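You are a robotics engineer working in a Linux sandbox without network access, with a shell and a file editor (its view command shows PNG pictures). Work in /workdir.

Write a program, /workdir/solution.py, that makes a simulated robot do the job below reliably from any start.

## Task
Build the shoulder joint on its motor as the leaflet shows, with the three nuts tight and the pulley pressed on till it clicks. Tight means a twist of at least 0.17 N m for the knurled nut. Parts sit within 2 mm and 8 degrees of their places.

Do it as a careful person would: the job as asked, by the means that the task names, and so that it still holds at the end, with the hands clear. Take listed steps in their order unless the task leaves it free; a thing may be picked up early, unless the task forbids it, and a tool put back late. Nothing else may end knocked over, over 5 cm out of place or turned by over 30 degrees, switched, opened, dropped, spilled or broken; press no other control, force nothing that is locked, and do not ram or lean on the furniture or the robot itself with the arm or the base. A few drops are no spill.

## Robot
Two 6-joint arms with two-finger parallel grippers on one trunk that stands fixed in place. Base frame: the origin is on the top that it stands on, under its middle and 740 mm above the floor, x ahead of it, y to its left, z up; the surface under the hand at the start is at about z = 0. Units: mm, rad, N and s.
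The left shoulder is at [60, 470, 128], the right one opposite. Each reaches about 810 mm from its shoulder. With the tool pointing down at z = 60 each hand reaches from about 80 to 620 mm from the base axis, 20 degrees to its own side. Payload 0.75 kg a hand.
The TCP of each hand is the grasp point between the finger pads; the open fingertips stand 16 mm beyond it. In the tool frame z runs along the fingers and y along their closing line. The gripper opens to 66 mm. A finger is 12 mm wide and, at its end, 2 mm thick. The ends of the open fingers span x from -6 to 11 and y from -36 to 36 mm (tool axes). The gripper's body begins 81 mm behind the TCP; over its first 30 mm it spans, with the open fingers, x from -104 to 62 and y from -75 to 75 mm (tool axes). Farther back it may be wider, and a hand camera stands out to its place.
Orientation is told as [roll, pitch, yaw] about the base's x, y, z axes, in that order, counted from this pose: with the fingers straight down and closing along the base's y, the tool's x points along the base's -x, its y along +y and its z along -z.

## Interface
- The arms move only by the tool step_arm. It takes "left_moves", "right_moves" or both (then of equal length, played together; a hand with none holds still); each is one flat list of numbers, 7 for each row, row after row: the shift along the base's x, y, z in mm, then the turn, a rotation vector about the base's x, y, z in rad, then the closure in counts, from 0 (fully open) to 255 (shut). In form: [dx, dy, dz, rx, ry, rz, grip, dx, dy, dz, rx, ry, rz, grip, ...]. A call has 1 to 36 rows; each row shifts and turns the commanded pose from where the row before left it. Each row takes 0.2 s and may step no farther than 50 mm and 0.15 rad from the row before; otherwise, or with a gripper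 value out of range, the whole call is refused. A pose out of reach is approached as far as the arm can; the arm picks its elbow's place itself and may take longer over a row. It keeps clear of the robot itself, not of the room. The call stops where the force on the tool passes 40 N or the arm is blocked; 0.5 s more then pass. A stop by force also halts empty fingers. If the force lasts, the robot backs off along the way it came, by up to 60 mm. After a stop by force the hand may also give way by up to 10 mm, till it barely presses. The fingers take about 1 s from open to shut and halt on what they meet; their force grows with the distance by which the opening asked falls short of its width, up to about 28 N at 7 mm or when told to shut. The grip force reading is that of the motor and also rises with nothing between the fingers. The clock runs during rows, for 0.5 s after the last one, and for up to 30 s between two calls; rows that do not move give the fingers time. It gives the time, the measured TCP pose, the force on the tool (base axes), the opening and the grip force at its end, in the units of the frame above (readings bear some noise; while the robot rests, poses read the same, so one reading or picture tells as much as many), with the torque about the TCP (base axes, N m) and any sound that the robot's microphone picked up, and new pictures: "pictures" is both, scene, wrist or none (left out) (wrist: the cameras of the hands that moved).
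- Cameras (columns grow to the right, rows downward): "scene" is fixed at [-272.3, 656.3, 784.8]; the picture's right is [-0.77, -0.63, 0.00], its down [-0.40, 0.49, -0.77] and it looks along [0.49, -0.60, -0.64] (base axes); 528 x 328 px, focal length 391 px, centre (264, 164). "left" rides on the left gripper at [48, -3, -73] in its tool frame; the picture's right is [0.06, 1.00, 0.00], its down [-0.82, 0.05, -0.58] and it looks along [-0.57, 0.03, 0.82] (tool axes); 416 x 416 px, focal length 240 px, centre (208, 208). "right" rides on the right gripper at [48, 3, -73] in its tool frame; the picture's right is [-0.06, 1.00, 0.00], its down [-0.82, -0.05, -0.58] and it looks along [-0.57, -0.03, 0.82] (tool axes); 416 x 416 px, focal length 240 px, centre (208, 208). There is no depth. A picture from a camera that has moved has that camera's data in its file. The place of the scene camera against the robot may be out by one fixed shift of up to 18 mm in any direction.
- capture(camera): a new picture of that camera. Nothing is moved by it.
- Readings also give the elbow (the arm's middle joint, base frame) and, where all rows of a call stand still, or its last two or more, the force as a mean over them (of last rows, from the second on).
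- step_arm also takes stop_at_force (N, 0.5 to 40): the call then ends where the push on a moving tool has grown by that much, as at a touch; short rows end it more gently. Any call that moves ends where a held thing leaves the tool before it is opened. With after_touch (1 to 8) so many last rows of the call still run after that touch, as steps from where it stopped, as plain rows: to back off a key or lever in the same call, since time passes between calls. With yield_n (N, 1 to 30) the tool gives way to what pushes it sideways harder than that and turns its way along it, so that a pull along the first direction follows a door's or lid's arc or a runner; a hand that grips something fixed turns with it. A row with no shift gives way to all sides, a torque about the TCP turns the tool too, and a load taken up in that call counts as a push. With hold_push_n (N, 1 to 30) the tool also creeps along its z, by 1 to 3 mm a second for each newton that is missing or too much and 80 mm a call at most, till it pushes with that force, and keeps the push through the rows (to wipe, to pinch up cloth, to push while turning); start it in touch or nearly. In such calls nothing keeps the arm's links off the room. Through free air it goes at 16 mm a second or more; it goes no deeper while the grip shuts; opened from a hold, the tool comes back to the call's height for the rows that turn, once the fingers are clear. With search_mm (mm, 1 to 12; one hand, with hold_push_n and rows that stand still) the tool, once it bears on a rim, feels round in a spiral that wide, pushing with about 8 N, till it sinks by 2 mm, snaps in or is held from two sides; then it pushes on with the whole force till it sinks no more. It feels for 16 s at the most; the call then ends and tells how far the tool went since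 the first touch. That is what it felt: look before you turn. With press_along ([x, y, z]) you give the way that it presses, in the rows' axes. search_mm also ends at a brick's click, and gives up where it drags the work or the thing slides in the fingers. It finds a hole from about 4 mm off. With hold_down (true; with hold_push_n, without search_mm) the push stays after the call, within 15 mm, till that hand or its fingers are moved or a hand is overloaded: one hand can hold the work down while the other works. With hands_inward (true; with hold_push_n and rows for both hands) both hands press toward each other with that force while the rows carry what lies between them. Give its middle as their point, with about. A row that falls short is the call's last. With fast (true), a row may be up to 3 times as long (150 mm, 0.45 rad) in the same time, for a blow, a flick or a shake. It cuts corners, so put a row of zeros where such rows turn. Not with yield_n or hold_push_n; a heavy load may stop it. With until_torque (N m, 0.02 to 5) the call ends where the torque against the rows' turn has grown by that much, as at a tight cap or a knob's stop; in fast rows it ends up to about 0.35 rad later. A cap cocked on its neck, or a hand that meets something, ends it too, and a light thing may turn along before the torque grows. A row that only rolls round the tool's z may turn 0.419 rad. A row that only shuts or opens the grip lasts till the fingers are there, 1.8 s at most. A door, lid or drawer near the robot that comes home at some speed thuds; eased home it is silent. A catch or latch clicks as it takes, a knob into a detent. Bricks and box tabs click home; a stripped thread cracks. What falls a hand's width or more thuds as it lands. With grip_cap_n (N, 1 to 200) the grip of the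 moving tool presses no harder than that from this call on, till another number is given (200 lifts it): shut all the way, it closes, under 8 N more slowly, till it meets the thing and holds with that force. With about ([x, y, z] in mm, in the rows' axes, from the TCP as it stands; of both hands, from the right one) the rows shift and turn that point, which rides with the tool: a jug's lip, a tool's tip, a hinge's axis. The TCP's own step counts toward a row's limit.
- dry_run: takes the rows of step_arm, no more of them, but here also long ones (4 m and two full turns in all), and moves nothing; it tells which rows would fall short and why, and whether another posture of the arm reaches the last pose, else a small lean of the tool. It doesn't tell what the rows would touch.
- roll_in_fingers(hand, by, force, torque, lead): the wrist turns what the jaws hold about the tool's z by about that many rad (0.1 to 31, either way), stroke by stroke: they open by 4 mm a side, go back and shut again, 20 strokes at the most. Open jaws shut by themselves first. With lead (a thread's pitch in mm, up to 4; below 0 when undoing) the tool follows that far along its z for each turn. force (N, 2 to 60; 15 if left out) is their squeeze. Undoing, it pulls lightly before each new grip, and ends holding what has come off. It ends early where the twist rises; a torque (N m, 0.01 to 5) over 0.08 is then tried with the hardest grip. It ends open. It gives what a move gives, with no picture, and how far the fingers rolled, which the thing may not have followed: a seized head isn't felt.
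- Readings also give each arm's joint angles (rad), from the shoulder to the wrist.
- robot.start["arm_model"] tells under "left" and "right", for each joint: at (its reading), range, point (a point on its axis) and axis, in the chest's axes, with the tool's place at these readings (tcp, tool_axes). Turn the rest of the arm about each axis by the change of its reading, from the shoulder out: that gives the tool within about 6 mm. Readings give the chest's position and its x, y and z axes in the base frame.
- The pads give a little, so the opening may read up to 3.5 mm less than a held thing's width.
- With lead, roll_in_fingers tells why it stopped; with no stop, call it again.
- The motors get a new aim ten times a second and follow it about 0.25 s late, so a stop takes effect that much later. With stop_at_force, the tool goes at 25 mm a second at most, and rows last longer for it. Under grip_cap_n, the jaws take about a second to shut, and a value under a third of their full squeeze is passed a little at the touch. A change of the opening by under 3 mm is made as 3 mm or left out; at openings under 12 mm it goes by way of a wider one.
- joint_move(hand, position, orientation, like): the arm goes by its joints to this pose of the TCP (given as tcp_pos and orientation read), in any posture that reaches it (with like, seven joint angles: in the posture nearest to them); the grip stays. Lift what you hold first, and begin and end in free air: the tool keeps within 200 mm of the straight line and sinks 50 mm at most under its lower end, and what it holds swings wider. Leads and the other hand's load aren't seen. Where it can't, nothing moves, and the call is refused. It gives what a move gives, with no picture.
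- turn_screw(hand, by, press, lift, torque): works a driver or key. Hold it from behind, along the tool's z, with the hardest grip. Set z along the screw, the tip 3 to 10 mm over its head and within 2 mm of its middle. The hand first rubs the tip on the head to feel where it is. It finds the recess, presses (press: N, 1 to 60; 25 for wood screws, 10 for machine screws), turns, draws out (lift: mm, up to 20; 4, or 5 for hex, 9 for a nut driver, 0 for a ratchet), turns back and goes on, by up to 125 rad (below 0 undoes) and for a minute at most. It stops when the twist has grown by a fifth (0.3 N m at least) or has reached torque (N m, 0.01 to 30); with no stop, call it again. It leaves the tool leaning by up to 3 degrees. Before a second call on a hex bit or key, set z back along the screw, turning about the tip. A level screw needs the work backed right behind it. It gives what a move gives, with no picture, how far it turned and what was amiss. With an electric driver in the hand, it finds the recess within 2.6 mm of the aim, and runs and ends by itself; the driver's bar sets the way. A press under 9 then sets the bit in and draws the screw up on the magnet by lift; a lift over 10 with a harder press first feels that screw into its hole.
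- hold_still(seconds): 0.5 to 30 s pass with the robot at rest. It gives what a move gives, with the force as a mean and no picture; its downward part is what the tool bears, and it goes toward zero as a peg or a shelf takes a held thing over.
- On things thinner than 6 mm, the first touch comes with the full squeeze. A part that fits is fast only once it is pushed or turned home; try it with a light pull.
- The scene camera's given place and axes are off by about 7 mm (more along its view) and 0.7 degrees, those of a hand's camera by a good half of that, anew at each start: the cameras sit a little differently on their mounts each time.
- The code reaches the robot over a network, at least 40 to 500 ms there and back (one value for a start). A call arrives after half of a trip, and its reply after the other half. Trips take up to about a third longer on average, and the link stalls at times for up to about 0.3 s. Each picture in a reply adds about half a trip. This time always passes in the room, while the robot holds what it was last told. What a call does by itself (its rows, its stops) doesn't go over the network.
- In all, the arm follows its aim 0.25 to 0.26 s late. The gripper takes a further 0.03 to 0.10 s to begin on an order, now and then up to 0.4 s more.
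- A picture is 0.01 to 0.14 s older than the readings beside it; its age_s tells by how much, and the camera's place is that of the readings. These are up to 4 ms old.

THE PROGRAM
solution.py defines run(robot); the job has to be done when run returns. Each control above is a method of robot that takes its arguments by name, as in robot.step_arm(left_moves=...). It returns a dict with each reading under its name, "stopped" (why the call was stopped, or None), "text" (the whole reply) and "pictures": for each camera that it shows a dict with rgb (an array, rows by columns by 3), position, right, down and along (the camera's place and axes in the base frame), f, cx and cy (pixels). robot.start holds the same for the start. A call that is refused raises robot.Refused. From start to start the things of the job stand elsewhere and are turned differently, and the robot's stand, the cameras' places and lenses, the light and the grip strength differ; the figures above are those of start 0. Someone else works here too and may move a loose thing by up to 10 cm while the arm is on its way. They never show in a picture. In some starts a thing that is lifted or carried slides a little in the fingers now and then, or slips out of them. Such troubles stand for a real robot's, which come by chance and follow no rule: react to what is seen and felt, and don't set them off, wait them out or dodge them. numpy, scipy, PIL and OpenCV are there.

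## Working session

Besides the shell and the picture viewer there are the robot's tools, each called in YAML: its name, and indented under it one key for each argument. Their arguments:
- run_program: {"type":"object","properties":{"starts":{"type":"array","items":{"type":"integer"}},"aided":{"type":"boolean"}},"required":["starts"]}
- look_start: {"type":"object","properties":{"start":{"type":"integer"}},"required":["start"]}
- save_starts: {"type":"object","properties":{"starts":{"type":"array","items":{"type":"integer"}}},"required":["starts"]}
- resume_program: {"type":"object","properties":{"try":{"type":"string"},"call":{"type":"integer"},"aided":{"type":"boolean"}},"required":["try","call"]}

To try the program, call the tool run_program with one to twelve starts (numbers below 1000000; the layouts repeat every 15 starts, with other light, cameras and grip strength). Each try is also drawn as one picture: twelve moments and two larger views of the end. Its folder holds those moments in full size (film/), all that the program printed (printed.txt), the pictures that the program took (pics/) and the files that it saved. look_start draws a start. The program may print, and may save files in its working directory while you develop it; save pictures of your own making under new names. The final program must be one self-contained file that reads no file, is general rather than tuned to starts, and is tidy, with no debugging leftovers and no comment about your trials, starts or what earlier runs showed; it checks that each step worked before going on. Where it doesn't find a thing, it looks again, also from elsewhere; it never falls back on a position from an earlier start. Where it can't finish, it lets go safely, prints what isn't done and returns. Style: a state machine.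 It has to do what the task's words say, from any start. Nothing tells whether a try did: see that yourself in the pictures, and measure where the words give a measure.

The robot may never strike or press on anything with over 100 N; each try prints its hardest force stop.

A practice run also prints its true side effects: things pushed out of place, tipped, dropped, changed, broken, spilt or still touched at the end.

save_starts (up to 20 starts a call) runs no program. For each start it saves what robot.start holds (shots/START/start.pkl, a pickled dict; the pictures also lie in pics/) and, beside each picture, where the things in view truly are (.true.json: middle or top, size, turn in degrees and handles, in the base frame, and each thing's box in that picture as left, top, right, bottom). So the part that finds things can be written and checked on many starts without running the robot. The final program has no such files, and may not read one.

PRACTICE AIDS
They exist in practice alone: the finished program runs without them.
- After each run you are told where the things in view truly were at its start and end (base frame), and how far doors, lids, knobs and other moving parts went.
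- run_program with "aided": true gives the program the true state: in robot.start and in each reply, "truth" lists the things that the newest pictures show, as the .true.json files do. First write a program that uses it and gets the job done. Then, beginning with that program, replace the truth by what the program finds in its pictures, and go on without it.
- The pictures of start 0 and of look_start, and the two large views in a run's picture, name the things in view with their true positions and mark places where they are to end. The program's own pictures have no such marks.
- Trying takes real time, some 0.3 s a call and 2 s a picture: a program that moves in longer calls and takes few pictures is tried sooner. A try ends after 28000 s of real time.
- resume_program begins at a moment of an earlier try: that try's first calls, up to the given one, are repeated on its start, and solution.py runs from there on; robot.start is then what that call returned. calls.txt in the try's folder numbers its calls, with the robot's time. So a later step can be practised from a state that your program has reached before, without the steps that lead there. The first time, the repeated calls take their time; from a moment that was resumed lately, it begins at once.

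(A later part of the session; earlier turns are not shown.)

```bash
cd /workdir/dev; cat src/80_job.py
```

```text
# ---------------------------------------------------------------- the job, as a state machine

SURVEYS = (((270, 90), (60, 170), (110, 290), (290, 250), (260, 380)),
           ((180, 110), (20, 110), (20, 260), (160, 230), (180, 330), (340, 350), (370, 200), (350, 40)))
HOVER = 45.
CRUISE = 135.
THREAD = 38.    # rad that a nut turns from the stud's end to its seat, at 1 mm a turn
SNUG, TIGHT, FIRM = .09, .19, .22   # N m beyond what it takes to turn a free nut
SETBACKS = 6    # so many are borne for each part


class Job:
    """Each state is a method that does one thing, checks it and returns the next state."""

    def __init__(self, robot):
        self.robot = robot
        self.arms = {hand: Arm(robot, hand) for hand in ('left', 'right')}
        self.arm = None
        self.todo, self.done = list(STEPS), []
        self.part = self.grip = self.seat = self.held = self.target = self.remedy = None
        self.drags = []
        self.afresh()

    def afresh(self):
        self.setbacks, self.searches, self.letdowns = 0, 0, []
        self.on_motor = self.captive = self.fastened = False
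        self.strokes, self.turn_left = 0, THREAD

    def advance(self, state):
        try:
            return state()
        except (Trouble, self.robot.Refused) as trouble:
            print(f'{state.__name__}: {trouble}')
            debug('TROUBLE', why=str(trouble))
            self.setbacks, self.remedy = self.setbacks + 1, getattr(trouble, 'remedy', None)
            if state in (self.give_up, self.finish):
                return self.report
            return self.recover if self.setbacks <= SETBACKS else self.give_up

    # ---- what is known

    @property
    def step(self):
        return self.todo[0]

    @property
    def kind(self):
        return self.step.kind

    def assembly(self):
        shape = motor_shape()
        for step in self.done:
            shape.add(step.kind.shape, step.seat)
        return shape

    def obstacles(self):
        shape = Shape().solid(68, 0, PLATE, *self.arm.motor[:2, 3]).add(self.assembly(), self.arm.motor, edges=False)
        for item in self.arm.stock:
            if item is not self.part:
                shape.add(item.kind.shape, item.pose, edges=False)
        return shape

    def tool_at(self, point, lean=0.):
        """The tool pose that has the held part at a point of the motor, turned as on its seat."""
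        tilt = rot(polar(lean, (self.step.rock or 0) + PI / 2))
        return self.target @ frame(point, tilt @ self.seat[:3, :3]) @ inv(self.held)

    def where(self):
        """The held part's origin in the motor's frame."""
        return (inv(self.target) @ self.arm.pose @ self.held)[:3, 3]

    def holding(self):
        return self.held is not None and -6 < self.arm.gap - self.kind.width < 2.5

    # ---- looking

    def look_at_motor(self, picture):
        """Where the motor is in this picture; None if it is not near its place."""
        shape, motor = self.assembly(), self.arm.motor
        fit = picture.fit(shape, motor, (2, 2, .7, .004, .004, .02))
        for turn in (0, -.07, .07, -.14, .14):
            if fit.score < .56:
                other = picture.fit(shape, picture.slide(shape, motor @ upright((0, 0, 0), turn), 40), (10, 10, .7, .004, .004, .1))
                fit = other if other.score > fit.score + .05 else fit
        debug('motor', score=fit.score, cnt=fit.count, d=diff(inv(motor) @ fit.pose))
        if fit.score > .52 and (gap_xy(fit.pose, motor) > 2.5 or abs(wrap(yaw_of(fit.pose) - yaw_of(motor))) > .02):
            self.follow_motor(fit.pose)
        return fit.pose if fit.score > .4 else None

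    def follow_motor(self, pose):
        change = upright((*pose[:2, 3], PLATE), yaw_of(pose)) @ inv(self.arm.motor)
        debug('MOTOR MOVED')
        for arm in self.arms.values():
            arm.motor = None if arm.motor is None else change @ arm.motor

    def look_at_held(self, picture):
        """Finds how the part sits in the fingers, in which it may have slid or swung."""
        kind, tool = self.kind, self.arm.pose
        if not self.holding():
            raise Trouble(f'the {kind.name} is not in the fingers')
        turn = .03 if kind.period and kind is not HUB else .001
        fit = picture.fit(kind.shape, tool @ self.held, (1, 1, .8, .03, .03, turn))
        if fit.score < .55:
            pads = frame((PAD_MIDDLE, 0, 13))
            for swing in (0, -.12, .12, -.25, .25):
                T = picture.slide(kind.shape, tool @ pads @ bump([0, 0, 0, 0, swing, 0]) @ inv(pads) @ self.held, 16)
                other = picture.fit(kind.shape, T, (3, 3, 3, .06, .06, 3 * turn))
                fit = other if other.score > fit.score + .06 else fit
        debug('held', score=fit.score, cnt=fit.count, d=diff(inv(self.held) @ inv(tool) @ fit.pose), gap=self.arm.gap)
        if fit.score > .3:
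            self.held = inv(tool) @ fit.pose
        picture.in_front = [(kind.shape, tool @ self.held)]

    def look_at_both(self):
        picture = self.arm.picture()
        self.look_at_held(picture)
        self.target = self.look_at_motor(picture)
        if self.target is None:
            raise Trouble('the motor is not where it was', self.relocate)

    def look_at_part(self, picture):
        """Finds where the chosen part now stands, if it is still there."""
        kind, part = self.kind, self.part
        spread = (4, 4, .8, .003, .003, .05 if kind.period and kind is not HUB else .001)
        prior = upright((*part.pose[:2, 3], part.height), yaw_of(part.pose))
        fit = picture.fit(kind.shape, picture.slide(kind.shape, part.pose, 12), spread, prior)
        debug('refit', score=fit.score, cnt=fit.count, d=diff(inv(part.pose) @ fit.pose), z=fit.pose[2, 3], paint=painted_right(picture, kind, fit.pose))
        if fit.score < .38 or not painted_right(picture, kind, fit.pose):
            self.letdowns.append(part.at)
            self.arm.stock = []
            raise Trouble(f'the {kind.name} is not where it was seen')
        part.pose = upright(fit.pose[:3, 3], yaw_of(fit.pose))

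    def look_at_seat(self, picture):
        """Finds the part on its seat or on the way there: its fit, and how far it is above the seat."""
        step, kind = self.step, self.kind
        picture.in_front = [(kind.shape, self.arm.motor @ step.seat)]
        motor = self.look_at_motor(picture)
        if motor is None:
            return None, 0.
        seat = motor @ step.seat
        picture.in_front = [(self.assembly(), motor)]
        fit = picture.fit(kind.shape, seat, (.4, .4, 1.5, .01, .01, .02))
        for rise in np.arange(2.5, step.entry[2] - step.seat[2, 3] + 2, 2.5):
            other = picture.fit(kind.shape, raised(seat, rise), (.6, .6, 1.5, .04, .04, .03))
            fit = other if other.score > fit.score + .05 else fit
        debug('check', score=fit.score, cnt=fit.count, d=diff(inv(seat) @ fit.pose), paint=painted_right(picture, kind, fit.pose))
        return fit, (inv(seat) @ fit.pose)[2, 3]

    # ---- moving

    def travel(self, goal, look=True):
        hang = 0 if self.held is None else max(0, self.kind.bite)
        self.arm.move(*route(self.arm, goal, CRUISE + hang), look=look)

    def rest_pose(self, arm):
        side = np.sign(arm.shoulder[1])
        return hanging((250, side * 300, 220), -side * .73)

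    def shift(self, path):
        """Leads the held part through these small offsets (x, y, z, turn) from where it is."""
        steps = self.arm.fine_steps(self.held[:3, 3]) @ frame(R=self.target[:3, :3])
        self.arm.nudge([steps @ offset for offset in path])

    def sink(self, goal, rocking):
        """Lowers the held part to a point, pressing lightly; where it sticks, it is rocked from side to side."""
        step, strokes = self.step, 0
        for _ in range(30):
            miss = goal - self.where()
            if miss[2] > -.7 or strokes == (4 if step.kind in (NUT, PULLEY) else 8 if step.rock is None else 14) or not self.holding():
                break
            turn = rotvec(self.tool_at(goal)[:3, :3] @ self.arm.pose[:3, :3].T)[2] * bool(self.kind.period)
            if rocking:
                way = strokes * .8 * PI if step.rock is None else step.rock + strokes * PI
                side = miss + polar(2.5, way)
                turn += step.twist * (0, 1, 1, 0, -1, -1)[strokes % 6]
                self.shift([(side[0] * k, side[1] * k, -min(2, 3.5 * k), turn * k) for k in (.2, .4, .6, .8, 1, 1)])
            else:
                self.shift([(miss[0], miss[1], max(miss[2] - .5, -5) * k, turn) for k in (.3, .7, 1)])
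            sunk = (goal - self.where() - miss)[2]
            debug('rock' if rocking else 'sink', off=self.where() - goal, z=self.where()[2], Fz=self.arm.reply[self.arm.hand + '_ft_force'][2])
            strokes += rocking
            rocking = sunk < 1.2 or (rocking and step.rock is not None)
        return self.where()[2] < goal[2] + .7

    def let_go(self):
        arm = self.arm
        arm.relax()
        arm.grip(max(arm.gap, self.kind.width + 5), grip_cap_n=200)
        self.held = None
        arm.move(raised(arm.pose, 15), raised(arm.pose, HOVER), free=False)
        arm.counts = 0

    # ---- states: finding and fetching a part

    def start(self):
        for arm in self.arms.values():
            arm.jump(self.rest_pose(arm))
        return self.next_part

    def next_part(self):
        if not self.todo:
            return self.finish
        if self.arm not in (None, self.arms[self.kind.hand]):
            self.travel(self.rest_pose(self.arm), look=False)
        self.arm, self.part = self.arms[self.kind.hand], None
        if self.arm.motor is None:
            calibrate(self.arm)
        return self.choose if any(item.kind is self.kind for item in self.arm.stock) else self.survey

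    def survey(self):
        """Looks over the arm's side of the table; after a vain search, from nearer and more places."""
        arm, again = self.arm, min(self.searches, 1)
        arm.stock = []
        for x, y in SURVEYS[again]:
            at = np.array([x, y * np.sign(arm.shoulder[1]), 0.])
            self.travel(arm.viewpoint(at, 310 - 40 * again, .5 * (self.searches > 1), .12, -110))
            picture = arm.picture()
            take_stock(arm, picture, KINDS, at, 210)
            if again:
                take_stock(arm, picture, [self.kind], at, 210, .45)
        debug('stock', items=[(s.kind.name, *map(int, s.at[:2]), round(s.score, 2)) for s in arm.stock])
        if not any(item.kind is self.kind for item in arm.stock):
            self.searches += 1
            raise Trouble(f'no {self.kind.name} was found')
        return self.choose

    def choose(self):
        def promise(item):
            return item.score - .3 * sum(norm((item.at - at)[:2]) < 10 for at in self.letdowns)
        self.part = max((item for item in self.arm.stock if item.kind is self.kind), key=promise)
        return self.find_pins if self.kind is HUB else self.plan_grip

    def find_pins(self):
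        """Looks under the hub's flange from the side to see how its pins stand."""
        arm, part = self.arm, self.part
        obstacles, votes = self.obstacles(), []
        views = [hanging(part.at + polar(-62, turn, 62), turn) for turn in np.arange(24) * PI / 12]
        views = [T for T in views if awkwardness(arm, T, 66, obstacles) < 100]
        for view in sorted(views, key=lambda T: awkwardness(arm, T, 66, obstacles))[:9:2]:
            if arm.reaches(*route(arm, view, CRUISE)):
                self.travel(view)
                picture = arm.picture()
                fit = fit_standing(picture, HUB, app(picture.slide(HUB.shape, part.pose, 12), HUB.middle))
                if fit.score < .38:
                    break
                votes.append(pin_turn(picture, fit.pose))
                debug('pins', score=fit.score, turn=np.degrees(votes[-1][0]), margin=votes[-1][1])
                agreed = sum(margin * np.exp(5j * turn) for turn, margin in votes)
                if abs(agreed) > .12:
                    part.pose = upright(fit.pose[:3, 3], np.angle(agreed) / 5)
                    return self.plan_grip
        self.letdowns.append(part.at)
        arm.stock = []
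        raise Trouble("the hub's pins cannot be seen")

    def plan_grip(self):
        """Picks the grip that suits both the part's place and its seat."""
        arm, kind, step = self.arm, self.kind, self.step
        obstacles, seat = self.obstacles(), raised(arm.motor @ step.seat, step.goals[-1][2] - step.seat[2, 3] - 1)
        options = []
        for lean in (0, .07, .14, .21, .3, -.07, -.14) if kind is not NUT and kind.grips is None else (0,):
            for grip in kind.grips or [(turn, *kind.middle[:2]) for turn in np.arange(0, kind.period or .1, PI / 18)]:
                held = in_hand(kind, *grip, lean)
                takes = [awkwardness(arm, T @ inv(held), kind.width + 9, obstacles) for T in twins(kind, self.part.pose)]
                puts = [awkwardness(arm, T @ inv(held), kind.width + 4, obstacles) for T in twins(kind, seat)]
                options += [(cost + min(puts) + 200 * abs(lean), k, np.argmin(puts), held) for k, cost in enumerate(takes)]
            if min(option[0] for option in options) < 14:
                break
        for cost, take, put, held in sorted(options, key=lambda option: option[0])[:40]:
            pose = twins(kind, self.part.pose)[take]
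            tool = pose @ inv(held)
            if cost < 250 and arm.reaches(*route(arm, raised(tool, HOVER), CRUISE), tool):
                self.grip, self.seat, self.part.pose = held, twins(kind, step.seat)[put], pose
                debug('choose', kind=kind.name, cost=cost, at=self.part.at, roll=wrap(yaw_of(tool) - arm.heading(tool[:3, 3])), lean=tilt_of(held))
                return self.approach
        self.letdowns.append(self.part.at)
        raise Trouble(f'the {kind.name} cannot be reached')

    def approach(self):
        self.arm.counts = 0
        self.travel(raised(self.part.pose @ inv(self.grip), HOVER))
        self.look_at_part(self.arm.picture())
        return self.take

    def take(self):
        arm, kind, part = self.arm, self.kind, self.part
        arm.grip(kind.width + 9)
        arm.move(part.pose @ inv(self.grip), look=True)
        self.look_at_part(arm.picture())
        arm.settle(part.pose @ inv(self.grip), np.array([PAD_MIDDLE, 0, 12]), .7, .02)
        held = inv(arm.pose) @ part.pose
        arm.grip(0, grip_cap_n=200)
        debug('take', gap=arm.gap, force=arm.reply[arm.hand + '_gripper_force'], off=app(held, kind.middle) - app(self.grip, kind.middle))
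        self.held = frame((0, (app(self.grip, kind.middle) - app(held, kind.middle))[1], 0)) @ held
        arm.stock = [item for item in arm.stock if item is not part]
        arm.move(raised(arm.pose, 12), raised(arm.pose, HOVER), look=True, free=False)
        self.look_at_held(arm.picture())
        return self.carry

    # ---- states: putting it on the motor

    def carry(self):
        top = max(solid[4] for solid in self.assembly().solids)
        self.target, self.on_motor = self.arm.motor, True
        self.travel(self.tool_at((*self.step.entry[:2], top + 8), self.step.lean))
        self.look_at_both()
        return self.align

    def align(self):
        arm, step = self.arm, self.step
        arm.move(self.tool_at(step.entry + (0, 0, 3.5), step.lean), look=True)
        self.look_at_both()
        arm.settle(self.tool_at(step.entry + (0, 0, 2.5), step.lean), self.held[:3, 3], .55, .01 if self.kind.period else 1.)
        debug('hover', off=self.where() - step.entry)
        return self.insert

    def insert(self):
        arm, step = self.arm, self.step
        for k, goal in enumerate(step.goals):
            for _ in range(5 if k else 0):
                before = self.where()[2]
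                if before < goal[2] + 6.7:
                    break
                arm.move(self.tool_at((*goal[:2], max(before - 8, goal[2] + 3.7)), step.lean / 2), free=False)
                debug('down', off=self.where() - goal, z=self.where()[2], Fz=arm.reply[arm.hand + '_ft_force'][2])
                if before - self.where()[2] < 1.5:
                    break
            if not self.sink(goal, step.rock is not None and k > 0):
                if goal is step.goals[-1] and self.where()[2] < goal[2] + (4 if k else 2):
                    break
                raise Trouble(f'the {self.kind.name} does not go on')
        if step.goals[-1][2] < step.seat[2, 3] + 1.5:
            self.shift([(0, 0, -2, 0), (0, 0, -5, 0)])
            debug('seated', off=self.where() - step.seat[:3, 3], Fz=arm.reply[arm.hand + '_ft_force'][2])
        return {NUT: self.catch_thread, PULLEY: self.press}.get(self.kind, self.release)

    def release(self):
        self.let_go()
        return self.check

    def check(self):
        fit, rise = self.look_at_seat(self.arm.picture())
        return self.tick_off if fit and fit.score > .45 and rise < 1.8 and self.fastened == self.captive else self.inspect

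    def inspect(self):
        """Looks at the seat from other sides; a part that hangs above it is taken again."""
        arm, kind, fits = self.arm, self.kind, []
        for roll in (0, .9, -.9):
            self.travel(arm.viewpoint(app(arm.motor @ self.step.seat, (0, 0, kind.level)), 155, roll, 0, -45))
            fit, rise = self.look_at_seat(arm.picture())
            fits.append(fit)
            if fit and fit.score > .45:
                if rise < 1.8 and (self.fastened or kind not in (NUT, PULLEY)):
                    return self.tick_off
                self.part = Sighting(kind, fit, fit.pose[2, 3])
                raise Trouble(f'the {kind.name} is not home', {NUT: self.reach_nut, PULLEY: self.press_top}.get(kind, self.plan_grip))
        if not any(fits):
            raise Trouble('the motor is not where it was', self.relocate)
        if self.fastened:
            return self.tick_off
        if self.captive and kind is NUT:
            return self.reach_nut
        self.on_motor = self.captive = False
        raise Trouble(f'the {kind.name} is not on the motor', self.survey)

    def tick_off(self):
        self.done.append(self.todo.pop(0))
        self.afresh()
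        return self.next_part

    # ---- states: fastening

    def spin(self, most):
        """Spins the held nut clockwise, as far as the hand has room to."""
        arm = self.arm
        turn = np.clip(arm.roll - sweep(arm, arm.pose[:3, 3])[0], 0, most)
        arm.relax()
        arm.roll_by(-turn)
        self.turn_left -= turn
        self.drags.append(arm.twist)
        debug('spin', turn=turn, left=self.turn_left, twist=arm.twist, gap=arm.gap, off=self.where() - self.step.seat[:3, 3])

    def catch_thread(self):
        """Gives the nut its first turn, then pulls lightly to feel that the thread holds it."""
        self.turn_left, self.captive = THREAD, True
        self.spin(5)
        before = self.where()[2]
        self.shift([(0, 0, 2, 0), (0, 0, 4.5, 0)])
        debug('pull', rose=self.where()[2] - before, Fz=self.arm.reply['left_ft_force'][2])
        if self.where()[2] - before > 2.2 or not self.holding():
            self.captive = False
            raise Trouble('the thread has not taken the nut')
        return self.regrip

    def reach_nut(self):
        """Brings the open fingers back round a nut that is on its stud."""
        arm, self.captive, self.fastened = self.arm, True, False
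        nut = app(arm.motor @ self.step.seat, (0, 0, max(0, self.turn_left) / (2 * PI)))
        tool = upright(nut, arm.heading(nut)) @ inv(in_hand(NUT, 0, 0, 0, 0))
        self.travel(raised(tool, HOVER))
        arm.grip(NUT.width + 17)
        arm.move(tool)
        return self.regrip

    def regrip(self):
        """Opens, turns the hand back, looks how far the nut has come and takes it again."""
        arm = self.arm
        self.strokes += 1
        if self.strokes > 30:
            raise Trouble('the nut does not run down its thread', self.give_up)
        arm.relax()
        arm.grip(NUT.width + 17)
        self.held = None
        arm.roll_by(sweep(arm, arm.pose[:3, 3])[1] - arm.roll, look=True)
        debug('back', twist=arm.twist)
        fit, rise = self.look_at_seat(arm.picture())
        if fit is None:
            raise Trouble('the motor is not where it was', self.relocate)
        if fit.score > .45:
            self.turn_left += .4 * (2 * PI * rise - self.turn_left)
        nut = upright(app(fit.pose, (0, 0, max(0, self.turn_left) / (2 * PI) - rise)), yaw_of(arm.pose))
        along = NEAR_AXIS if self.turn_left > 4.5 else PAD_MIDDLE
        self.grip = frame((along, 0, 16 + NUT.bite), DOWN)
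        arm.settle(nut @ inv(self.grip), np.array([along, 0, 10]), .8)
        held = inv(arm.pose) @ nut
        arm.relax()
        arm.grip(0)
        self.held, self.target = frame((0, -held[1, 3], 0)) @ held, self.target if self.target is not None else arm.motor
        debug('regrip', left=self.turn_left, held=held[:3, 3], gap=arm.gap, tilt=np.degrees(tilt_of(arm.pose)))
        if not self.holding():
            raise Trouble('the fingers missed the nut')
        return self.run_down if along == NEAR_AXIS else self.tighten

    def run_down(self):
        self.spin(self.turn_left - 3)
        return self.regrip

    def tighten(self):
        """Turns the nut on round its own axis, in small steps once it bears, until it resists firmly.

        A seated nut makes the pads ride over its knurls, so the twist swells and ebbs; its peak is what counts."""
        arm, felt = self.arm, []
        least = sweep(arm, arm.pose[:3, 3])[0]
        for _ in range(30):
            turn = .07 if felt else .3
            if arm.roll < least + (0 if felt else turn) or not self.holding():
                break
            self.shift([(0, 0, 0, -turn * k) for k in (.4, .8, 1)])
            self.turn_left -= turn
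            twist = arm.twist - np.median(self.drags)
            debug('turn', twist=twist, raw=arm.twist, left=self.turn_left, gap=arm.gap, off=self.where() - self.step.seat[:3, 3], roll=arm.roll)
            if felt or twist > SNUG:
                felt.append(twist)
            if max(felt[:-1], default=0) > FIRM or len(felt) == 9:
                break
        self.fastened = max(felt, default=0) > TIGHT and len(felt) > 1
        return self.release if self.fastened else self.regrip

    def push_home(self, point, hardest):
        """Presses down, harder each time, until a click is heard."""
        arm, self.captive = self.arm, True
        for force in np.arange(3, hardest, 3):
            arm.push(force, point)
            debug('push', force=force, F=arm.reply['right_ft_force'], z=app(inv(arm.motor) @ arm.pose, point), clicks=arm.clicks, tilt=np.degrees(tilt_of(arm.pose)))
            if arm.clicks:
                self.fastened = True
                break

    def press(self):
        self.arm.clicks = 0
        self.push_home(self.held[:3, 3], 19)
        return self.release

    def press_top(self):
        """Presses on the pulley with the tips of the shut fingers."""
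        arm, tip = self.arm, np.array([PAD_MIDDLE, 0, 16])
        top = app(self.part.pose, (0, 0, PULLEY.level + 3))
        tool = hanging(top, arm.heading(top)) @ frame(-tip)
        self.travel(raised(tool, 25), look=False)
        arm.grip(0)
        arm.move(tool)
        arm.settle(tool, tip, 1)
        self.push_home(tip, 25)
        arm.move(raised(arm.pose, 15), raised(arm.pose, HOVER), free=False)
        arm.counts = 0
        return self.check

    # ---- states: setbacks and the end

    def recover(self):
        """Backs off into free air."""
        arm = self.arm or self.arms['left']
        if self.held is not None and (self.captive or not self.holding()):
            self.let_go()
        elif arm.pose[2, 3] < CRUISE:
            arm.move(raised(arm.pose, 12), raised(arm.pose, min(HOVER, CRUISE + 15 - arm.pose[2, 3])), free=False)
        if arm.astray:
            arm.jump(raised(arm.pose, 10))
        return self.remedy or self.resume

    def resume(self):
        if self.arm is None:
            return self.start
        if self.holding():
            return self.carry
        self.held, self.arm.counts = None, 0
        return self.inspect if self.on_motor else self.next_part

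    def relocate(self):
        """Finds the motor again after it has been moved."""
        arm, old = self.arm, self.arm.motor
        for roll in (0, .8, -.8):
            self.travel(arm.viewpoint(old[:3, 3], 270, roll, 0, -90))
            fit = find_motor(arm.picture(), self.assembly(), old[:3, 3])
            debug('relocate', score=fit.score)
            if fit.score > .42:
                self.follow_motor(fit.pose)
                return self.resume
        raise Trouble('the motor was not found', self.relocate)

    def give_up(self):
        """Sets down what the fingers hold, where it came from, and moves clear."""
        arm = self.arm or self.arms['left']
        if self.holding() and not self.captive:
            home = self.part.pose @ inv(self.held)
            self.travel(raised(home, HOVER))
            arm.move(raised(home, 1), free=False)
        if self.held is not None:
            self.let_go()
        self.arm = arm
        return self.finish

    def finish(self):
        self.travel(self.rest_pose(self.arm), look=False)
        return self.report

    def report(self):
        print('Not done: ' + ', '.join(step.kind.name for step in self.todo) if self.todo else 'The joint is built.')


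def run(robot):
    job = Job(robot)
    state = job.start
    while state:
        state = job.advance(state)
```

```bash
cd /workdir/dev; cat src/20_vision.py src/50_calib.py src/60_find.py
```

```text
# ---------------------------------------------------------------- fitting models to the edges in a picture

class Shape:
    """Edges of a thing in its own frame, and upright cylinders that hide what lies behind them."""

    def __init__(self):
        self.points = np.zeros((0, 3))
        self.along = np.zeros((0, 3))
        self.solids = []
        self.sides = []

    def curve(self, points, along):
        self.points = np.vstack([self.points, points])
        self.along = np.vstack([self.along, along / norm(along, axis=1)[:, None]])
        return self

    def ring(self, r, z, x=0., y=0., start=0., end=2 * PI):
        n = max(3, int((end - start) * round(r + .01) / .8))
        a = start + (np.arange(n) + .5) / n * (end - start)
        return self.curve(np.c_[x + r * np.cos(a), y + r * np.sin(a), z + 0 * a], np.c_[-np.sin(a), np.cos(a), 0 * a])

    def line(self, a, b, n):
        a, b = np.array(a, float), np.array(b, float)
        return self.curve(a + np.linspace(.1, .9, n)[:, None] * (b - a), np.tile(b - a, (n, 1)))

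    def solid(self, r, z0, z1, x=0., y=0.):
        self.solids.append((x, y, r, z0, z1))
        return self

    def post(self, r, z0, z1, x=0., y=0.):
        self.sides.append((x, y, r, z0, z1))
        return self.solid(r, z0, z1, x, y)

    def add(self, other, T, edges=True):
        def moved(cylinders):
            return [(*app(T, (x, y, 0))[:2], r, z0 + T[2, 3], z1 + T[2, 3]) for x, y, r, z0, z1 in cylinders]
        self.solids += moved(other.solids)
        if edges:
            self.sides += moved(other.sides)
            self.curve(app(T, other.points), other.along @ T[:3, :3].T)
        return self

    def hides(self, points, eye, grow=0.):
        if not self.solids:
            return np.zeros(len(points), bool)
        x, y, r, z0, z1 = np.array(self.solids).T
        d = eye - points
        ta = (z0 + .05 - grow - points[:, 2:]) / (d[:, 2:] + 1e-9)
        tb = (z1 - .05 + grow - points[:, 2:]) / (d[:, 2:] + 1e-9)
        lo, hi = np.maximum(np.minimum(ta, tb), 0), np.minimum(np.maximum(ta, tb), 1)
        ox, oy = points[:, :1] - x, points[:, 1:2] - y
        t = np.clip(-(ox * d[:, :1] + oy * d[:, 1:2]) / ((d[:, :2] ** 2).sum(1)[:, None] + 1e-9), lo, hi)
        return ((lo < hi) & (np.hypot(ox + t * d[:, :1], oy + t * d[:, 1:2]) < r - .05 + grow)).any(1)

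    def distance(self, points):
        """How near these points come to the cylinders; below 0 if one is inside."""
        x, y, r, z0, z1 = np.array(self.solids).T
        out = np.hypot(points[:, :1] - x, points[:, 1:2] - y) - r
        over = np.maximum(points[:, 2:] - z1, z0 - points[:, 2:])
        return np.maximum(out, over).min()

    def all_edges(self, eye):
        points, along = [self.points], [self.along]
        for x, y, r, z0, z1 in self.sides:
            d = np.hypot(eye[0] - x, eye[1] - y)
            if d > 1.3 * r:
                z = np.linspace(z0 + .5, z1 - .5, int(round(z1 - z0) * d / norm(eye) / .8) + 1)
                for side in (-1, 1):
                    a = np.arctan2(eye[1] - y, eye[0] - x) + side * np.arccos(r / d)
                    points.append(np.c_[x + r * np.cos(a) + 0 * z, y + r * np.sin(a) + 0 * z, z])
                    along.append(np.tile([0., 0., -side], (len(z), 1)))
        return np.vstack(points), np.vstack(along)


class Fit:
    """A pose found in a picture: how well the edges agree (0 to 1) and how firmly they fix it."""

    def __init__(self, pose, score=0., count=0, firmness=None):
        self.pose, self.score, self.count, self.firmness = pose, score, count, firmness


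class Picture:
    def __init__(self, shot, pose):
        self.pose = pose
        self.f = shot['f']
        self.centre = np.array([shot['cx'], shot['cy']]) - .5
        self.image = cv2.GaussianBlur(np.asarray(shot['rgb']).astype(np.float32), (0, 0), .5)
        grey = self.image.mean(2)
        self.noise = max(.35, 1.5 * np.median(abs(np.diff(grey, axis=1))))
        pale = (np.ptp(self.image, axis=2) < .25 * grey) & (grey > np.percentile(grey, 40))
        self.white = np.median(self.image[pale], axis=0) if pale.any() else np.full(3, grey.mean() + 1)
        self.hidden = np.zeros(grey.shape, np.uint8)
        self.in_front = []

    def project(self, points):
        q = app(inv(self.pose), points)
        return q[..., :2] / np.maximum(q[..., 2:], 1) * self.f + self.centre

    def sample(self, uv):
        uv = uv.astype(np.float32)
        return cv2.remap(self.image, uv[..., 0], uv[..., 1], cv2.INTER_LINEAR, borderMode=cv2.BORDER_REPLICATE)

    def hide(self, points):
        hull = cv2.convexHull(np.round(self.project(points)).astype(np.int32))
        cv2.fillConvexPoly(self.hidden, hull, 1)
        cv2.polylines(self.hidden, [hull], True, 1, 6)

    def shows(self, points):
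        uv = self.project(points)
        size = np.array(self.hidden.shape[::-1])
        ij = np.clip(np.round(uv), 0, size - 1).astype(int)
        ok = (uv > 3).all(1) & (uv < size - 4).all(1) & (self.hidden[ij[:, 1], ij[:, 0]] == 0)
        for shape, T in self.in_front:
            ok &= ~shape.hides(app(inv(T), points), app(inv(T), self.pose[:3, 3]), 1.)
        return ok

    def outline(self, shape, T):
        """The visible edge points of a shape, their pixels and their normals in the picture."""
        eye = app(inv(T), self.pose[:3, 3])
        points, along = shape.all_edges(eye)
        ok = self.shows(app(T, points))
        ok[ok] = ~shape.hides(points[ok], eye)
        points, along = points[ok], along[ok]
        uv = self.project(app(T, points))
        t = self.project(app(T, points + .01 * along)) - uv
        t /= norm(t, axis=1)[:, None] + 1e-12
        return points, uv, np.c_[t[:, 1], -t[:, 0]]

    def nearest_edges(self, uv, normal, reach):
        """How far along each normal the likeliest edge lies, and how clear it is."""
        k = int(np.ceil(4.4 * reach)) + 3
        s = np.arange(-k, k + 1) * .5
        across = uv[:, None] + s[:, None] * normal[:, None]
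        side = (normal[:, ::-1] * [-1, 1])[:, None]
        profile = (self.sample(across - side) + self.sample(across) + self.sample(across + side)) / 3
        slope = norm(profile[:, 2:] - profile[:, :-2], axis=2) / 1.73
        a, b, c = slope[:, :-2], slope[:, 1:-1], slope[:, 2:]
        peak = (b >= a) & (b > c)
        offset = np.where(peak, s[2:-2] + .25 * (a - c) / np.minimum(a - 2 * b + c, -1e-6), 0)
        clear = peak * b ** 2 / (b ** 2 + (5 * self.noise) ** 2)
        best = (clear * b ** .3 * np.exp(-.5 * (offset / reach) ** 2)).argmax(1)
        return offset[np.arange(len(uv)), best], clear[np.arange(len(uv)), best]

    def leverage(self, T, points, normal):
        """Pixels that each edge point moves along its normal for a small change of the pose."""
        seen = inv(self.pose) @ T
        q = app(seen, points)
        g = self.f * np.c_[normal / q[:, 2:], -(normal * q[:, :2]).sum(1) / q[:, 2] ** 2] @ seen[:3, :3]
        return np.c_[g, np.cross(points, g)]

    def fit(self, shape, T, spread, prior=None, reaches=(3, 2, 1.5, 1, 1, .8)):
        """Refines pose T; spread tells how far each of its six parts may stray from the prior."""
        prior = T if prior is None else prior
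        hold = np.diag(np.asarray(spread, float) ** -2)
        for reach in reaches:
            points, uv, normal = self.outline(shape, T)
            if len(points) < 12:
                return Fit(T)
            offset, clear = self.nearest_edges(uv, normal, reach)
            A = self.leverage(T, points, normal)
            strayed, x = diff(inv(prior) @ T), np.zeros(6)
            for _ in range(4):
                weight = clear / (1 + ((offset - A @ x) / (.5 * reach)) ** 2) ** 2
                firmness = A.T @ (A * weight[:, None])
                x = np.linalg.solve(firmness + hold, A.T @ (weight * offset) - hold @ strayed)
            T = T @ bump(x)
        return Fit(T, float((clear * np.exp(-((offset - A @ x) / .85) ** 2)).mean()), len(points), firmness)

    def slide(self, shape, T, reach):
        """Shifts pose T across the picture, by up to reach pixels, to where its outline matches best."""
        points, uv, normal = self.outline(shape, T)
        if len(points) < 12:
            return T
        soft = cv2.GaussianBlur(self.image, (0, 0), .7)
        gx, gy = cv2.Sobel(soft, -1, 1, 0) / 8, cv2.Sobel(soft, -1, 0, 1) / 8
        votes = np.zeros((2 * reach + 1,) * 2, np.float32)
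        sector = np.round(np.arctan2(normal[:, 1], normal[:, 0]) / (PI / 8)).astype(int) % 8
        for k in set(sector):
            c, s = float(np.cos(k * PI / 8)), float(np.sin(k * PI / 8))
            edge = np.maximum(norm(gx * c + gy * s, axis=2) - norm(gy * c - gx * s, axis=2), 0)
            edge = (edge / (edge + 4 * self.noise) * (self.hidden == 0)).astype(np.float32)
            edge = np.pad(cv2.GaussianBlur(edge, (0, 0), 1), reach)
            for u, v in np.round(uv[sector == k]).astype(int):
                votes += edge[v:v + 2 * reach + 1, u:u + 2 * reach + 1]
        v, u = np.unravel_index(votes.argmax(), votes.shape)
        depth = app(inv(self.pose) @ T, points)[:, 2].mean()
        return frame(self.pose[:3, :2] @ [u - reach, v - reach] * depth / self.f) @ T


class Plan:
    """A picture redrawn as seen from straight above, true to scale at one height."""

    def __init__(self, picture, z, middle, half, cell=1.):
        self.z, self.cell = z, cell
        self.corner = np.array(middle[:2]) - half
        steps = np.arange(0, 2 * half, cell)
        x, y = np.meshgrid(self.corner[0] + steps, self.corner[1] + steps)
        points = np.dstack([x, y, z + 0 * x])
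        self.image = picture.sample(picture.project(points))
        self.valid = picture.shows(points.reshape(-1, 3)).reshape(x.shape).astype(np.float32)
        gx, gy = cv2.Sobel(self.image, -1, 1, 0) / 8, cv2.Sobel(self.image, -1, 0, 1) / 8
        cos2, sin2 = (gx * gx - gy * gy).sum(2), (2 * gx * gy).sum(2)
        damp = self.valid / (np.hypot(cos2, sin2) + 3 * (2 * picture.noise) ** 2)
        self.cos2, self.sin2 = cos2 * damp, sin2 * damp

    def kernel(self, inner, outer):
        steps = np.arange(-int(outer / self.cell) - 1, int(outer / self.cell) + 2) * self.cell
        x, y = np.meshgrid(steps, steps)
        r = np.hypot(x, y)
        k = np.clip(np.minimum(r - inner, outer - r) / self.cell + .5, 0, 1)
        return k / k.sum(), np.arctan2(y, x)

    def roundness(self, r):
        """For each cell, how much of a circle of radius r round it is an edge."""
        k, angle = self.kernel(r - self.cell, r + self.cell)
        return cv2.filter2D(self.cos2, -1, k * np.cos(2 * angle)) + cv2.filter2D(self.sin2, -1, k * np.sin(2 * angle))

    def colour(self, inner, outer):
        return cv2.filter2D(self.image, -1, self.kernel(inner, outer)[0])

    def peaks(self, score, least, apart):
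        size = 2 * int(apart / self.cell) + 1
        rows, cols = np.nonzero((score >= cv2.dilate(score, np.ones((size, size)))) & (score > least))
        found = [(float(score[i, j]), np.r_[self.corner + np.array([j, i]) * self.cell, self.z]) for i, j in zip(rows, cols)]
        return sorted(found, key=lambda item: -item[0])


# ---------------------------------------------------------------- calibration on the fingers and the motor

def find_mount(arm):
    """Finds where the camera sits from the outline of the fingers at several openings."""
    poses, weights = [], []
    for gap in (16, 40, 66):
        arm.grip(gap)
        arm.send([arm.aim], look=True)
        picture, shape = arm.picture(masked=False), finger_shape(arm.gap)
        fits = []
        for depth in (-5, 0, 5):
            T = picture.slide(shape, frame(picture.pose[:3, 2] * depth) @ arm.pose, 30)
            fits.append(picture.fit(shape, T, (6, 6, 6, .004, .004, .004), arm.pose, (6, 4, 3, 2, 1.5, 1, 1)))
        fit = max(fits, key=lambda f: f.score)
        if fit.score > .4:
            poses.append(inv(fit.pose) @ picture.pose)
            weights.append(fit.firmness)
    return list(zip(poses, weights))


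def find_motor(picture, shape, near):
    """Looks for the motor's rim round a point, then fits its pins, studs and triangle."""
    plan = Plan(picture, PLATE, near, 260, 2.)
    score = np.max([plan.roundness(r) for r in (62, 64.7, 67.5, 70.3, 73)], 0)
    best, spread = Fit(None), (20, 20, 20, .08, .08, 1)
    for _, at in plan.peaks(score, .2, 30)[:2]:
        fits = [picture.fit(shape, upright(at, yaw), spread, reaches=(5, 4, 3, 2, 1.5, 1)) for yaw in np.arange(15) * 2 * PI / 45]
        T = max(fits, key=lambda f: f.score).pose
        fits = [picture.fit(shape, T @ upright((0, 0, 0), k * PI / 3), spread) for k in range(6)]
        best = max(fits + [best], key=lambda f: f.score)
    return best


def root(firmness, floor):
    """Square root of an information matrix, trusted no further than floor."""
    spread = np.linalg.inv(firmness + 1e-9 * np.eye(6)) + np.diag(np.square(floor))
    return np.linalg.inv(np.linalg.cholesky(spread))


def adjust(arm, mounts, views):
    """Solves for the joints' zero errors, the camera's mount and the motor's pose."""
    mounts = [(T, root(firmness, [.15] * 3 + [.004] * 3)) for T, firmness in mounts]
    views = [(q, seen, root(firmness, [.2] * 3 + [.001] * 3)) for q, seen, firmness in views]
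    first = arm.chain(views[0][0])[0] @ arm.mount @ views[0][1]
    spread = np.r_[.015, .015, .015, .05, .05, .05, 5, 5, 5, .008, .008, .008]

    def residual(x):
        mount, motor = arm.given_mount @ bump(x[6:12]), upright((x[12], x[13], PLATE), x[14])
        parts = [x[:12] / spread] + [w @ diff(T @ inv(mount)) for T, w in mounts]
        parts += [w @ diff(inv(arm.chain(q + x[:6])[0] @ mount @ seen) @ motor) for q, seen, w in views]
        return np.concatenate(parts)
    x = least_squares(residual, np.r_[np.zeros(12), first[:2, 3], yaw_of(first)])
    arm.zero, arm.mount = x[:6], arm.given_mount @ bump(x[6:12])
    return upright((x[12], x[13], PLATE), x[14])


def calibrate(arm):
    """Measures the arm's errors, and where the motor is, from several views of the motor."""
    mounts = find_mount(arm)
    if not mounts:
        raise Trouble(f'the {arm.hand} camera does not show the fingers')
    arm.mount = mounts[-1][0]
    for x, y in ((190, 0), (190, 90), (190, -90), (270, 0)):
        near = np.array([x, y, PLATE])
        arm.move(arm.viewpoint(near, 260, row=-70), look=True)
        picture = arm.picture()
        fit = find_motor(picture, motor_shape(), near)
        if fit.score > .5:
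            break
    else:
        raise Trouble('the motor was not found')
    views = [(arm.q, inv(picture.pose) @ fit.pose, fit.firmness)]
    arm.motor, shape = adjust(arm, mounts, views), motor_shape()
    for distance, roll, pitch in ((190, 0, 0), (180, 1.2, 0), (170, 0, -.3), (180, -1.2, 0), (175, 0, .15)):
        view = arm.viewpoint(arm.motor[:3, 3], distance, roll, pitch, -55)
        if arm.spare(view) > 5:
            arm.move(view, look=True)
            picture = arm.picture()
            fit = picture.fit(shape, picture.slide(shape, arm.motor, 25), (8, 8, 8, .03, .03, .05), arm.motor)
            if fit.score > .45:
                views.append((arm.q, inv(picture.pose) @ fit.pose, fit.firmness))
                arm.motor = adjust(arm, mounts, views)
    if len(views) < 3:
        raise Trouble(f'the {arm.hand} camera got too few clear views of the motor')


# ---------------------------------------------------------------- finding loose parts

def coloured(kind, rgb, white, shaded=False):
    """Which of these colours a part of this kind can have."""
    hue, saturation, value = np.moveaxis(cv2.cvtColor((rgb / white).astype(np.float32), cv2.COLOR_RGB2HSV), -1, 0)
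    if kind.hues is None:
        return (saturation < .25) & (shaded | ((value < .7) if kind is SLEEVE else (value > .5)))
    low, high = kind.hues
    return ((hue - low) % 360 < high - low) & (saturation > .3)


def painted_right(picture, kind, pose):
    """Whether the picture shows, on top of a part at this pose, a colour that its kind can have."""
    points = app(pose, [kind.middle + polar(np.mean(kind.paint), k * PI / 12, kind.level) for k in range(24)])
    points = points[picture.shows(points)]
    return len(points) > 0 and coloured(kind, picture.sample(picture.project(points)[None]), picture.white, True).mean() > .25


def fit_standing(picture, kind, at):
    """Fits a part that stands with its middle near this point, however it is turned."""
    spread = (4, 4, .7, .003, .003, .5)
    turns = np.arange(0, kind.period, 4 / abs(kind.shape.points[:, :2]).max()) if kind.period and kind is not HUB else [0]
    fits = []
    for turn in turns:
        T = upright((at[0], at[1], kind.rest), turn) @ frame(-kind.middle)
        fits.append(picture.fit(kind.shape, T, spread, reaches=(3, 2, 1.5)))
    T = max(fits, key=lambda fit: fit.score).pose
    return picture.fit(kind.shape, T, spread, upright((*T[:2, 3], kind.rest), yaw_of(T)), (1.5, 1, .8))


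def spot(picture, kind, near, half, least):
    """The parts of one kind that stand within half of a point, as far as this picture shows them."""
    plan = Plan(picture, kind.rest + kind.level, near, half + 30, .8)
    score = np.mean([plan.roundness(r) for r in kind.rings], 0) * coloured(kind, plan.colour(*kind.paint), picture.white)
    fits = [fit_standing(picture, kind, at) for _, at in plan.peaks(score, least + .05, 12)[:8]]
    return [fit for fit in fits if fit.score > least]


class Sighting:
    turn_known = False

    def __init__(self, kind, fit, height):
        self.kind, self.pose, self.score, self.height = kind, fit.pose, fit.score, height
        self.at = app(fit.pose, kind.middle)


def take_stock(arm, picture, kinds, near, half, least=.6):
    """Adds the loose parts of these kinds that a picture shows to the arm's stock."""
    seen = [Sighting(kind, fit, kind.rest) for kind in kinds for fit in spot(picture, kind, near, half, least)]
    seen, arm.stock = sorted(seen + arm.stock, key=lambda item: -item.score), []
    for item in seen:
        if gap_xy(item.pose, arm.motor) > 72 and all(norm((item.at - other.at)[:2]) > 12 for other in arm.stock):
            arm.stock.append(item)


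def pin_turn(picture, hub):
    """The hub's turn at which the picture shows its pins, and by how much that beats any other."""
    pins = hub_pins()
    fits = [picture.fit(pins, upright(hub[:3, 3], turn), (.05, .05, .05, .001, .001, .05), reaches=(1.5, 1, .8))
            for turn in np.arange(24) * HUB.period / 24]
    best = max(fits, key=lambda fit: fit.score)
    rival = max(fit.score for fit in fits if abs(wrap(yaw_of(fit.pose) - yaw_of(best.pose), HUB.period)) > .17)
    return yaw_of(best.pose), best.score - rival
```

```bash
cd /workdir/dev; cat devhooks.py res.py build.sh sm.py tr.sh p1.py x6.py; ls /workdir /workdir/tries 2>/dev/null | head -80
```

```text
# ---- development only
import pickle as _pickle, time as _time, base64 as _b64, zlib as _zlib, traceback as _tb
LOG = []; NOTES = []; LINES = []; BASE = [0]; STATES = {}
class Overtime(BaseException): pass
T0 = _time.time(); MAX_REAL = 4500; MAX_CALLS = 1800
class Proxy:
    def __init__(s, r): s._r = r; s.start = r.start; s.Refused = r.Refused
    def __getattr__(s, name):
        f = getattr(s._r, name)
        def g(**k):
            if _time.time() - T0 > MAX_REAL or len(LOG) > MAX_CALLS: raise Overtime()
            rep = f(**k)
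            LOG.append(dict(n=BASE[0] + len(LOG) + 1, name=name, args=k, reply={a: b for a, b in rep.items() if a != 'pictures'}, pics=list(rep.get('pictures') or [])))
            extra = [l for l in rep['text'].split('\n') if not l.startswith(('left_', 'right_', 't:', 'chest', 'left joints allow', 'right joints allow', 'every row', 'hardest press', 'stops so far'))and l.strip()]
            if extra: LINES.append('    %d %s says: %s' % (LOG[-1]['n'], name, ' | '.join(extra)[:400]))
            return rep
        return g
def note(tag, **k): NOTES.append(dict(tag=tag, n=BASE[0] + len(LOG), **k))
def _f(v):
    if isinstance(v, (float, np.floating)): return '%.2f' % v
    if isinstance(v, np.ndarray) and v.shape == (6,): v = v * [1, 1, 1, 57.3, 57.3, 57.3]
    if isinstance(v, np.ndarray): return '[' + ' '.join('%.2f' % x for x in v.ravel()) + ']'
    return str(v)
def debug(tag, **k):
    note(tag, **k); LINES.append('  %d %s ' % (BASE[0] + len(LOG), tag) + ' '.join('%s=%s' % (a, _f(b)) for a, b in k.items()))
def dump():
    open('trace.txt', 'w').write('\n'.join(LINES) + '\n'); _pickle.dump(dict(log=LOG, notes=NOTES, states=STATES), open('log.pkl', 'wb'))
_picture = Arm.picture
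def _lpicture(s, *a, **k):
    p = _picture(s, *a, **k)
    note('pic', hand=s.hand, q=s.q, gap=s.gap, pose=p.pose, zero=s.zero, mount=s.mount, f=p.f); return p
Arm.picture = _lpicture
np.set_printoptions(precision=2, suppress=True, linewidth=200)
def _plain(v):
    if isinstance(v, Kind): return ('K', KINDS.index(v))
    if isinstance(v, Step): return ('S', STEPS.index(v))
    if isinstance(v, Sighting): return ('G', {a: _plain(b) for a, b in vars(v).items()})
    if isinstance(v, list): return ('L', [_plain(x) for x in v])
    return ('V', v)
def _rich(v):
    t, x = v
    if t == 'G': o = Sighting.__new__(Sighting); o.__dict__.update({a: _rich(b) for a, b in x.items()}); return o
    return KINDS[x] if t == 'K' else STEPS[x] if t == 'S' else [_rich(y) for y in x] if t == 'L' else x
def snapshot(job, state):
    d = dict(state=state, hand=job.arm and job.arm.hand, job={a: _plain(b) for a, b in vars(job).items() if a not in ('robot', 'arms', 'arm') and not callable(b)},
             arms={h: {a: _plain(b) for a, b in vars(m).items() if a not in ('robot', 'reply')} for h, m in job.arms.items()})
    STATES[BASE[0] + len(LOG), state] = _pickle.dumps(d)
def restore(robot, blob, n):
    d = _pickle.loads(_zlib.decompress(_b64.b64decode(blob))); BASE[0] = n
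    class R0: pass
    init = Arm.__init__; Arm.__init__ = lambda s, r, h: None
    job = Job(robot); Arm.__init__ = init
    job.__dict__.update({a: _rich(b) for a, b in d['job'].items()})
    for h, m in d['arms'].items():
        a = job.arms[h]; a.__dict__.update({k: _rich(b) for k, b in m.items()}); a.robot = robot; a.reply = {'pictures': {}}
        if job.part is not None: a.stock = [job.part if s.kind is job.part.kind and np.allclose(s.pose, job.part.pose) else s for s in a.stock]
    job.arm = job.arms.get(d['hand'])
    return job, getattr(job, d['state'])
RESUME = None; STOP = 99; SKIP = 0
def run(robot):
    global T0
    robot = Proxy(robot); T0 = t0 = _time.time()
    if RESUME: job, state = restore(robot, *RESUME)
    else: job = Job(robot); state = job.start; job.todo = job.todo[SKIP:]
    try:
        while state and len(job.done) < STOP:
            LINES.append('%d %s %s t=%s' % (BASE[0] + len(LOG), state.__name__.upper(), job.todo[0].kind.name if job.todo else '', next((l['reply']['t'] for l in LOG[::-1] if 't' in l['reply']), 0)))
            snapshot(job, state.__name__)
            if _time.time() - T0 > MAX_REAL or len(LINES) > 6000: raise Overtime()
            state = job.advance(state) if hasattr(job, 'advance') else state()
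    except (Exception, Overtime) as e:
        LINES.append(_tb.format_exc()); print('EXC', repr(e))
    finally:
        print('done', len(job.done), 'real', int(_time.time() - t0)); dump()
"""res.py RUN CALL STATE [STOP] -> builds solution.py that resumes there; res.py STOP -> builds one from the start"""
import sys,glob,pickle,zlib,base64,os
a=sys.argv[1:]
if len(a)<3: t='STOP = %s\n'%(a[0] if a else 99)
else:
    st=pickle.load(open(sorted(glob.glob(f'/workdir/runs/{a[0]}*'))[0]+'/log.pkl','rb'))['states']
    t='RESUME = (%r, %s)\nSTOP = %s\n'%(base64.b64encode(zlib.compress(st[int(a[1]),a[2]])),a[1],a[3] if len(a)>3 else 99)
open('/workdir/dev/_cfg.py','w').write(t);os.system('/workdir/dev/build.sh _cfg.py '+os.environ.get('X',''))
#!/bin/bash
cd /workdir/dev; cat src/*.py > lib.py
if [ -z "$1" ]; then cp lib.py ../solution.py; else cat lib.py devhooks.py "$@" > ../solution.py; fi
python3 -c "import ast;ast.parse(open('/workdir/solution.py').read())"
"""sm.py RUN : time per part and troubles"""
import sys,glob,re,collections
for d in sorted(glob.glob(f'/workdir/runs/{sys.argv[1]}*')):
    L=open(d+'/trace.txt').read().split('\n');print('==',d.split('/')[-1]);out=[];t0=0;n0=0
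    for l in L:
        m=re.match(r'(\d+) TICK_OFF (.*) t=([\d.]+)',l)
        if m: out.append('%s %d/%d'%(m[2].replace('orange ','o').replace('blue ','b')[:5],float(m[3])-t0,int(m[1])-n0));t0=float(m[3]);n0=int(m[1])
    print(' | '.join(out))
    for l in L:
        if 'TROUBLE' in l or 'MOVED' in l or 'says' in l or ' INSPECT' in l: print('  ',l.strip()[:150])
#!/bin/bash
# tr.sh RUN FROM TO
awk -v a=$2 -v b=$3 '$1+0>=a && $1+0<=b' ../runs/$1/trace.txt | grep -v "back twist\|RUN_DOWN\|CHOOSE\|NEXT_PART\|PLAN_GRIP" | sed -e 's/ paint=True//' -e 's/cnt=[0-9]* //' -e 's/-0\.00/0/g' | cut -c1-${4:-130} | awk '/ motor score/{if(m)print m0; m0=$0; m=$0; sub(/.*motor /,"",m); next} / check /{print $0 " | " m; m=""; next} {if(m)print m0; m=""; print}'
import re
def sub(fn, a, b, n=1):
    s=open('src/'+fn).read(); assert s.count(a)>=1, (fn,a); assert n!=1 or s.count(a)==1,(fn,a,s.count(a)); open('src/'+fn,'w').write(s.replace(a,b))
VAR = dict(pat='A', press=2, R=2.5, lean2=.5)
def pattern(self, strokes, miss, turn):
    v = VAR; step = self.step; R, P = v['R'], v['press']
    if v['pat'] == 'A':
        side = miss + polar(R, step.rock + strokes * PI)
        return [(side[0] * k, side[1] * k, -P * min(1, 1.75 * k), turn * k) for k in (.2, .4, .6, .8, 1, 1)]
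    if v['pat'] == 'B':
        pts = [polar(R * min(1, .5 + .5 * j, (12 - j) / 3), step.rock + (-1) ** strokes * j * PI / 5) for j in range(13)]
    if v['pat'] == 'D':
        a = step.rock + (0, .9, -.9, 1.57, .45, -.45)[strokes % 6]
        pts = [polar(R * r, a) for r in (.5, 1, .7, .35, 0, -.35, -.7, -1, -.6, -.3, 0, .2)]
    return [(miss[0] + p[0], miss[1] + p[1], -P * min(1, .5 + .5 * j), turn) for j, p in enumerate(pts)]
def sink(self, goal, rocking):
    step, strokes = self.step, 0
    for _ in range(30):
        miss = goal - self.where()
        if miss[2] > -.7 or strokes == (12 if VAR['pat'] == 'A' else 8) or not self.holding(): break
        turn = rotvec(self.tool_at(goal)[:3, :3] @ self.arm.pose[:3, :3].T)[2]
        if rocking: self.shift(pattern(self, strokes, miss, turn))
        else: self.shift([(miss[0], miss[1], max(miss[2] - .5, -5) * k, turn) for k in (.3, .7, 1)])
        sunk = (goal - self.where() - miss)[2]
        debug('rock' if rocking else 'sink', off=self.where() - goal, z=self.where()[2], Fz=self.arm.reply['right_ft_force'][2], tilt=np.degrees((inv(self.target) @ self.arm.pose @ self.held)[:2, 2]))
        strokes += rocking
        rocking = sunk < 1.2 or rocking
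    return self.where()[2] < goal[2] + .7
def insert(self):
    arm, step = self.arm, self.step
    for k, goal in enumerate(step.goals[:3]):
        for _ in range(5 if k else 0):
            before = self.where()[2]
            if before < goal[2] + 6.7: break
            arm.move(self.tool_at((*goal[:2], max(before - 8, goal[2] + 3.7)), step.lean * VAR['lean2']), free=False)
            debug('down', off=self.where() - goal, z=self.where()[2])
            if before - self.where()[2] < 1.5: break
        if not self.sink(goal, k > 0): debug('TROUBLE'); break
    arm.move(raised(arm.pose, 12), self.tool_at(step.entry + (0, 0, 10), step.lean), free=False)
    return self.trial
PLAN = [dict(pat=p, press=f, R=R, lean2=l) for p, f, R, l in (('A', 2, 2.5, .5), ('B', 2, 2.2, .5), ('D', 2, 2.2, .5), ('D', 3.5, 2.5, 1), ('B', 3.5, 2.5, 1), ('A', 3.5, 2.5, 1), ('D', 2, 2.2, 0))] * 3
def trial(self):
    if not PLAN: return None
    VAR.update(PLAN.pop(0)); debug('choose', kind='orange disc', cost=0, roll=VAR['press'], lean=VAR['lean2'], var=dict(VAR))
    return self.align
Job.sink, Job.insert, Job.trial = sink, insert, trial
def _restore(robot, blob, n, _r=restore):
    job, state = _r(robot, blob, n); return job, job.trial
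restore = _restore
MAX_REAL = 1000
/workdir:
dev
pics
runs
shots
solution.py
start0
tmp
```

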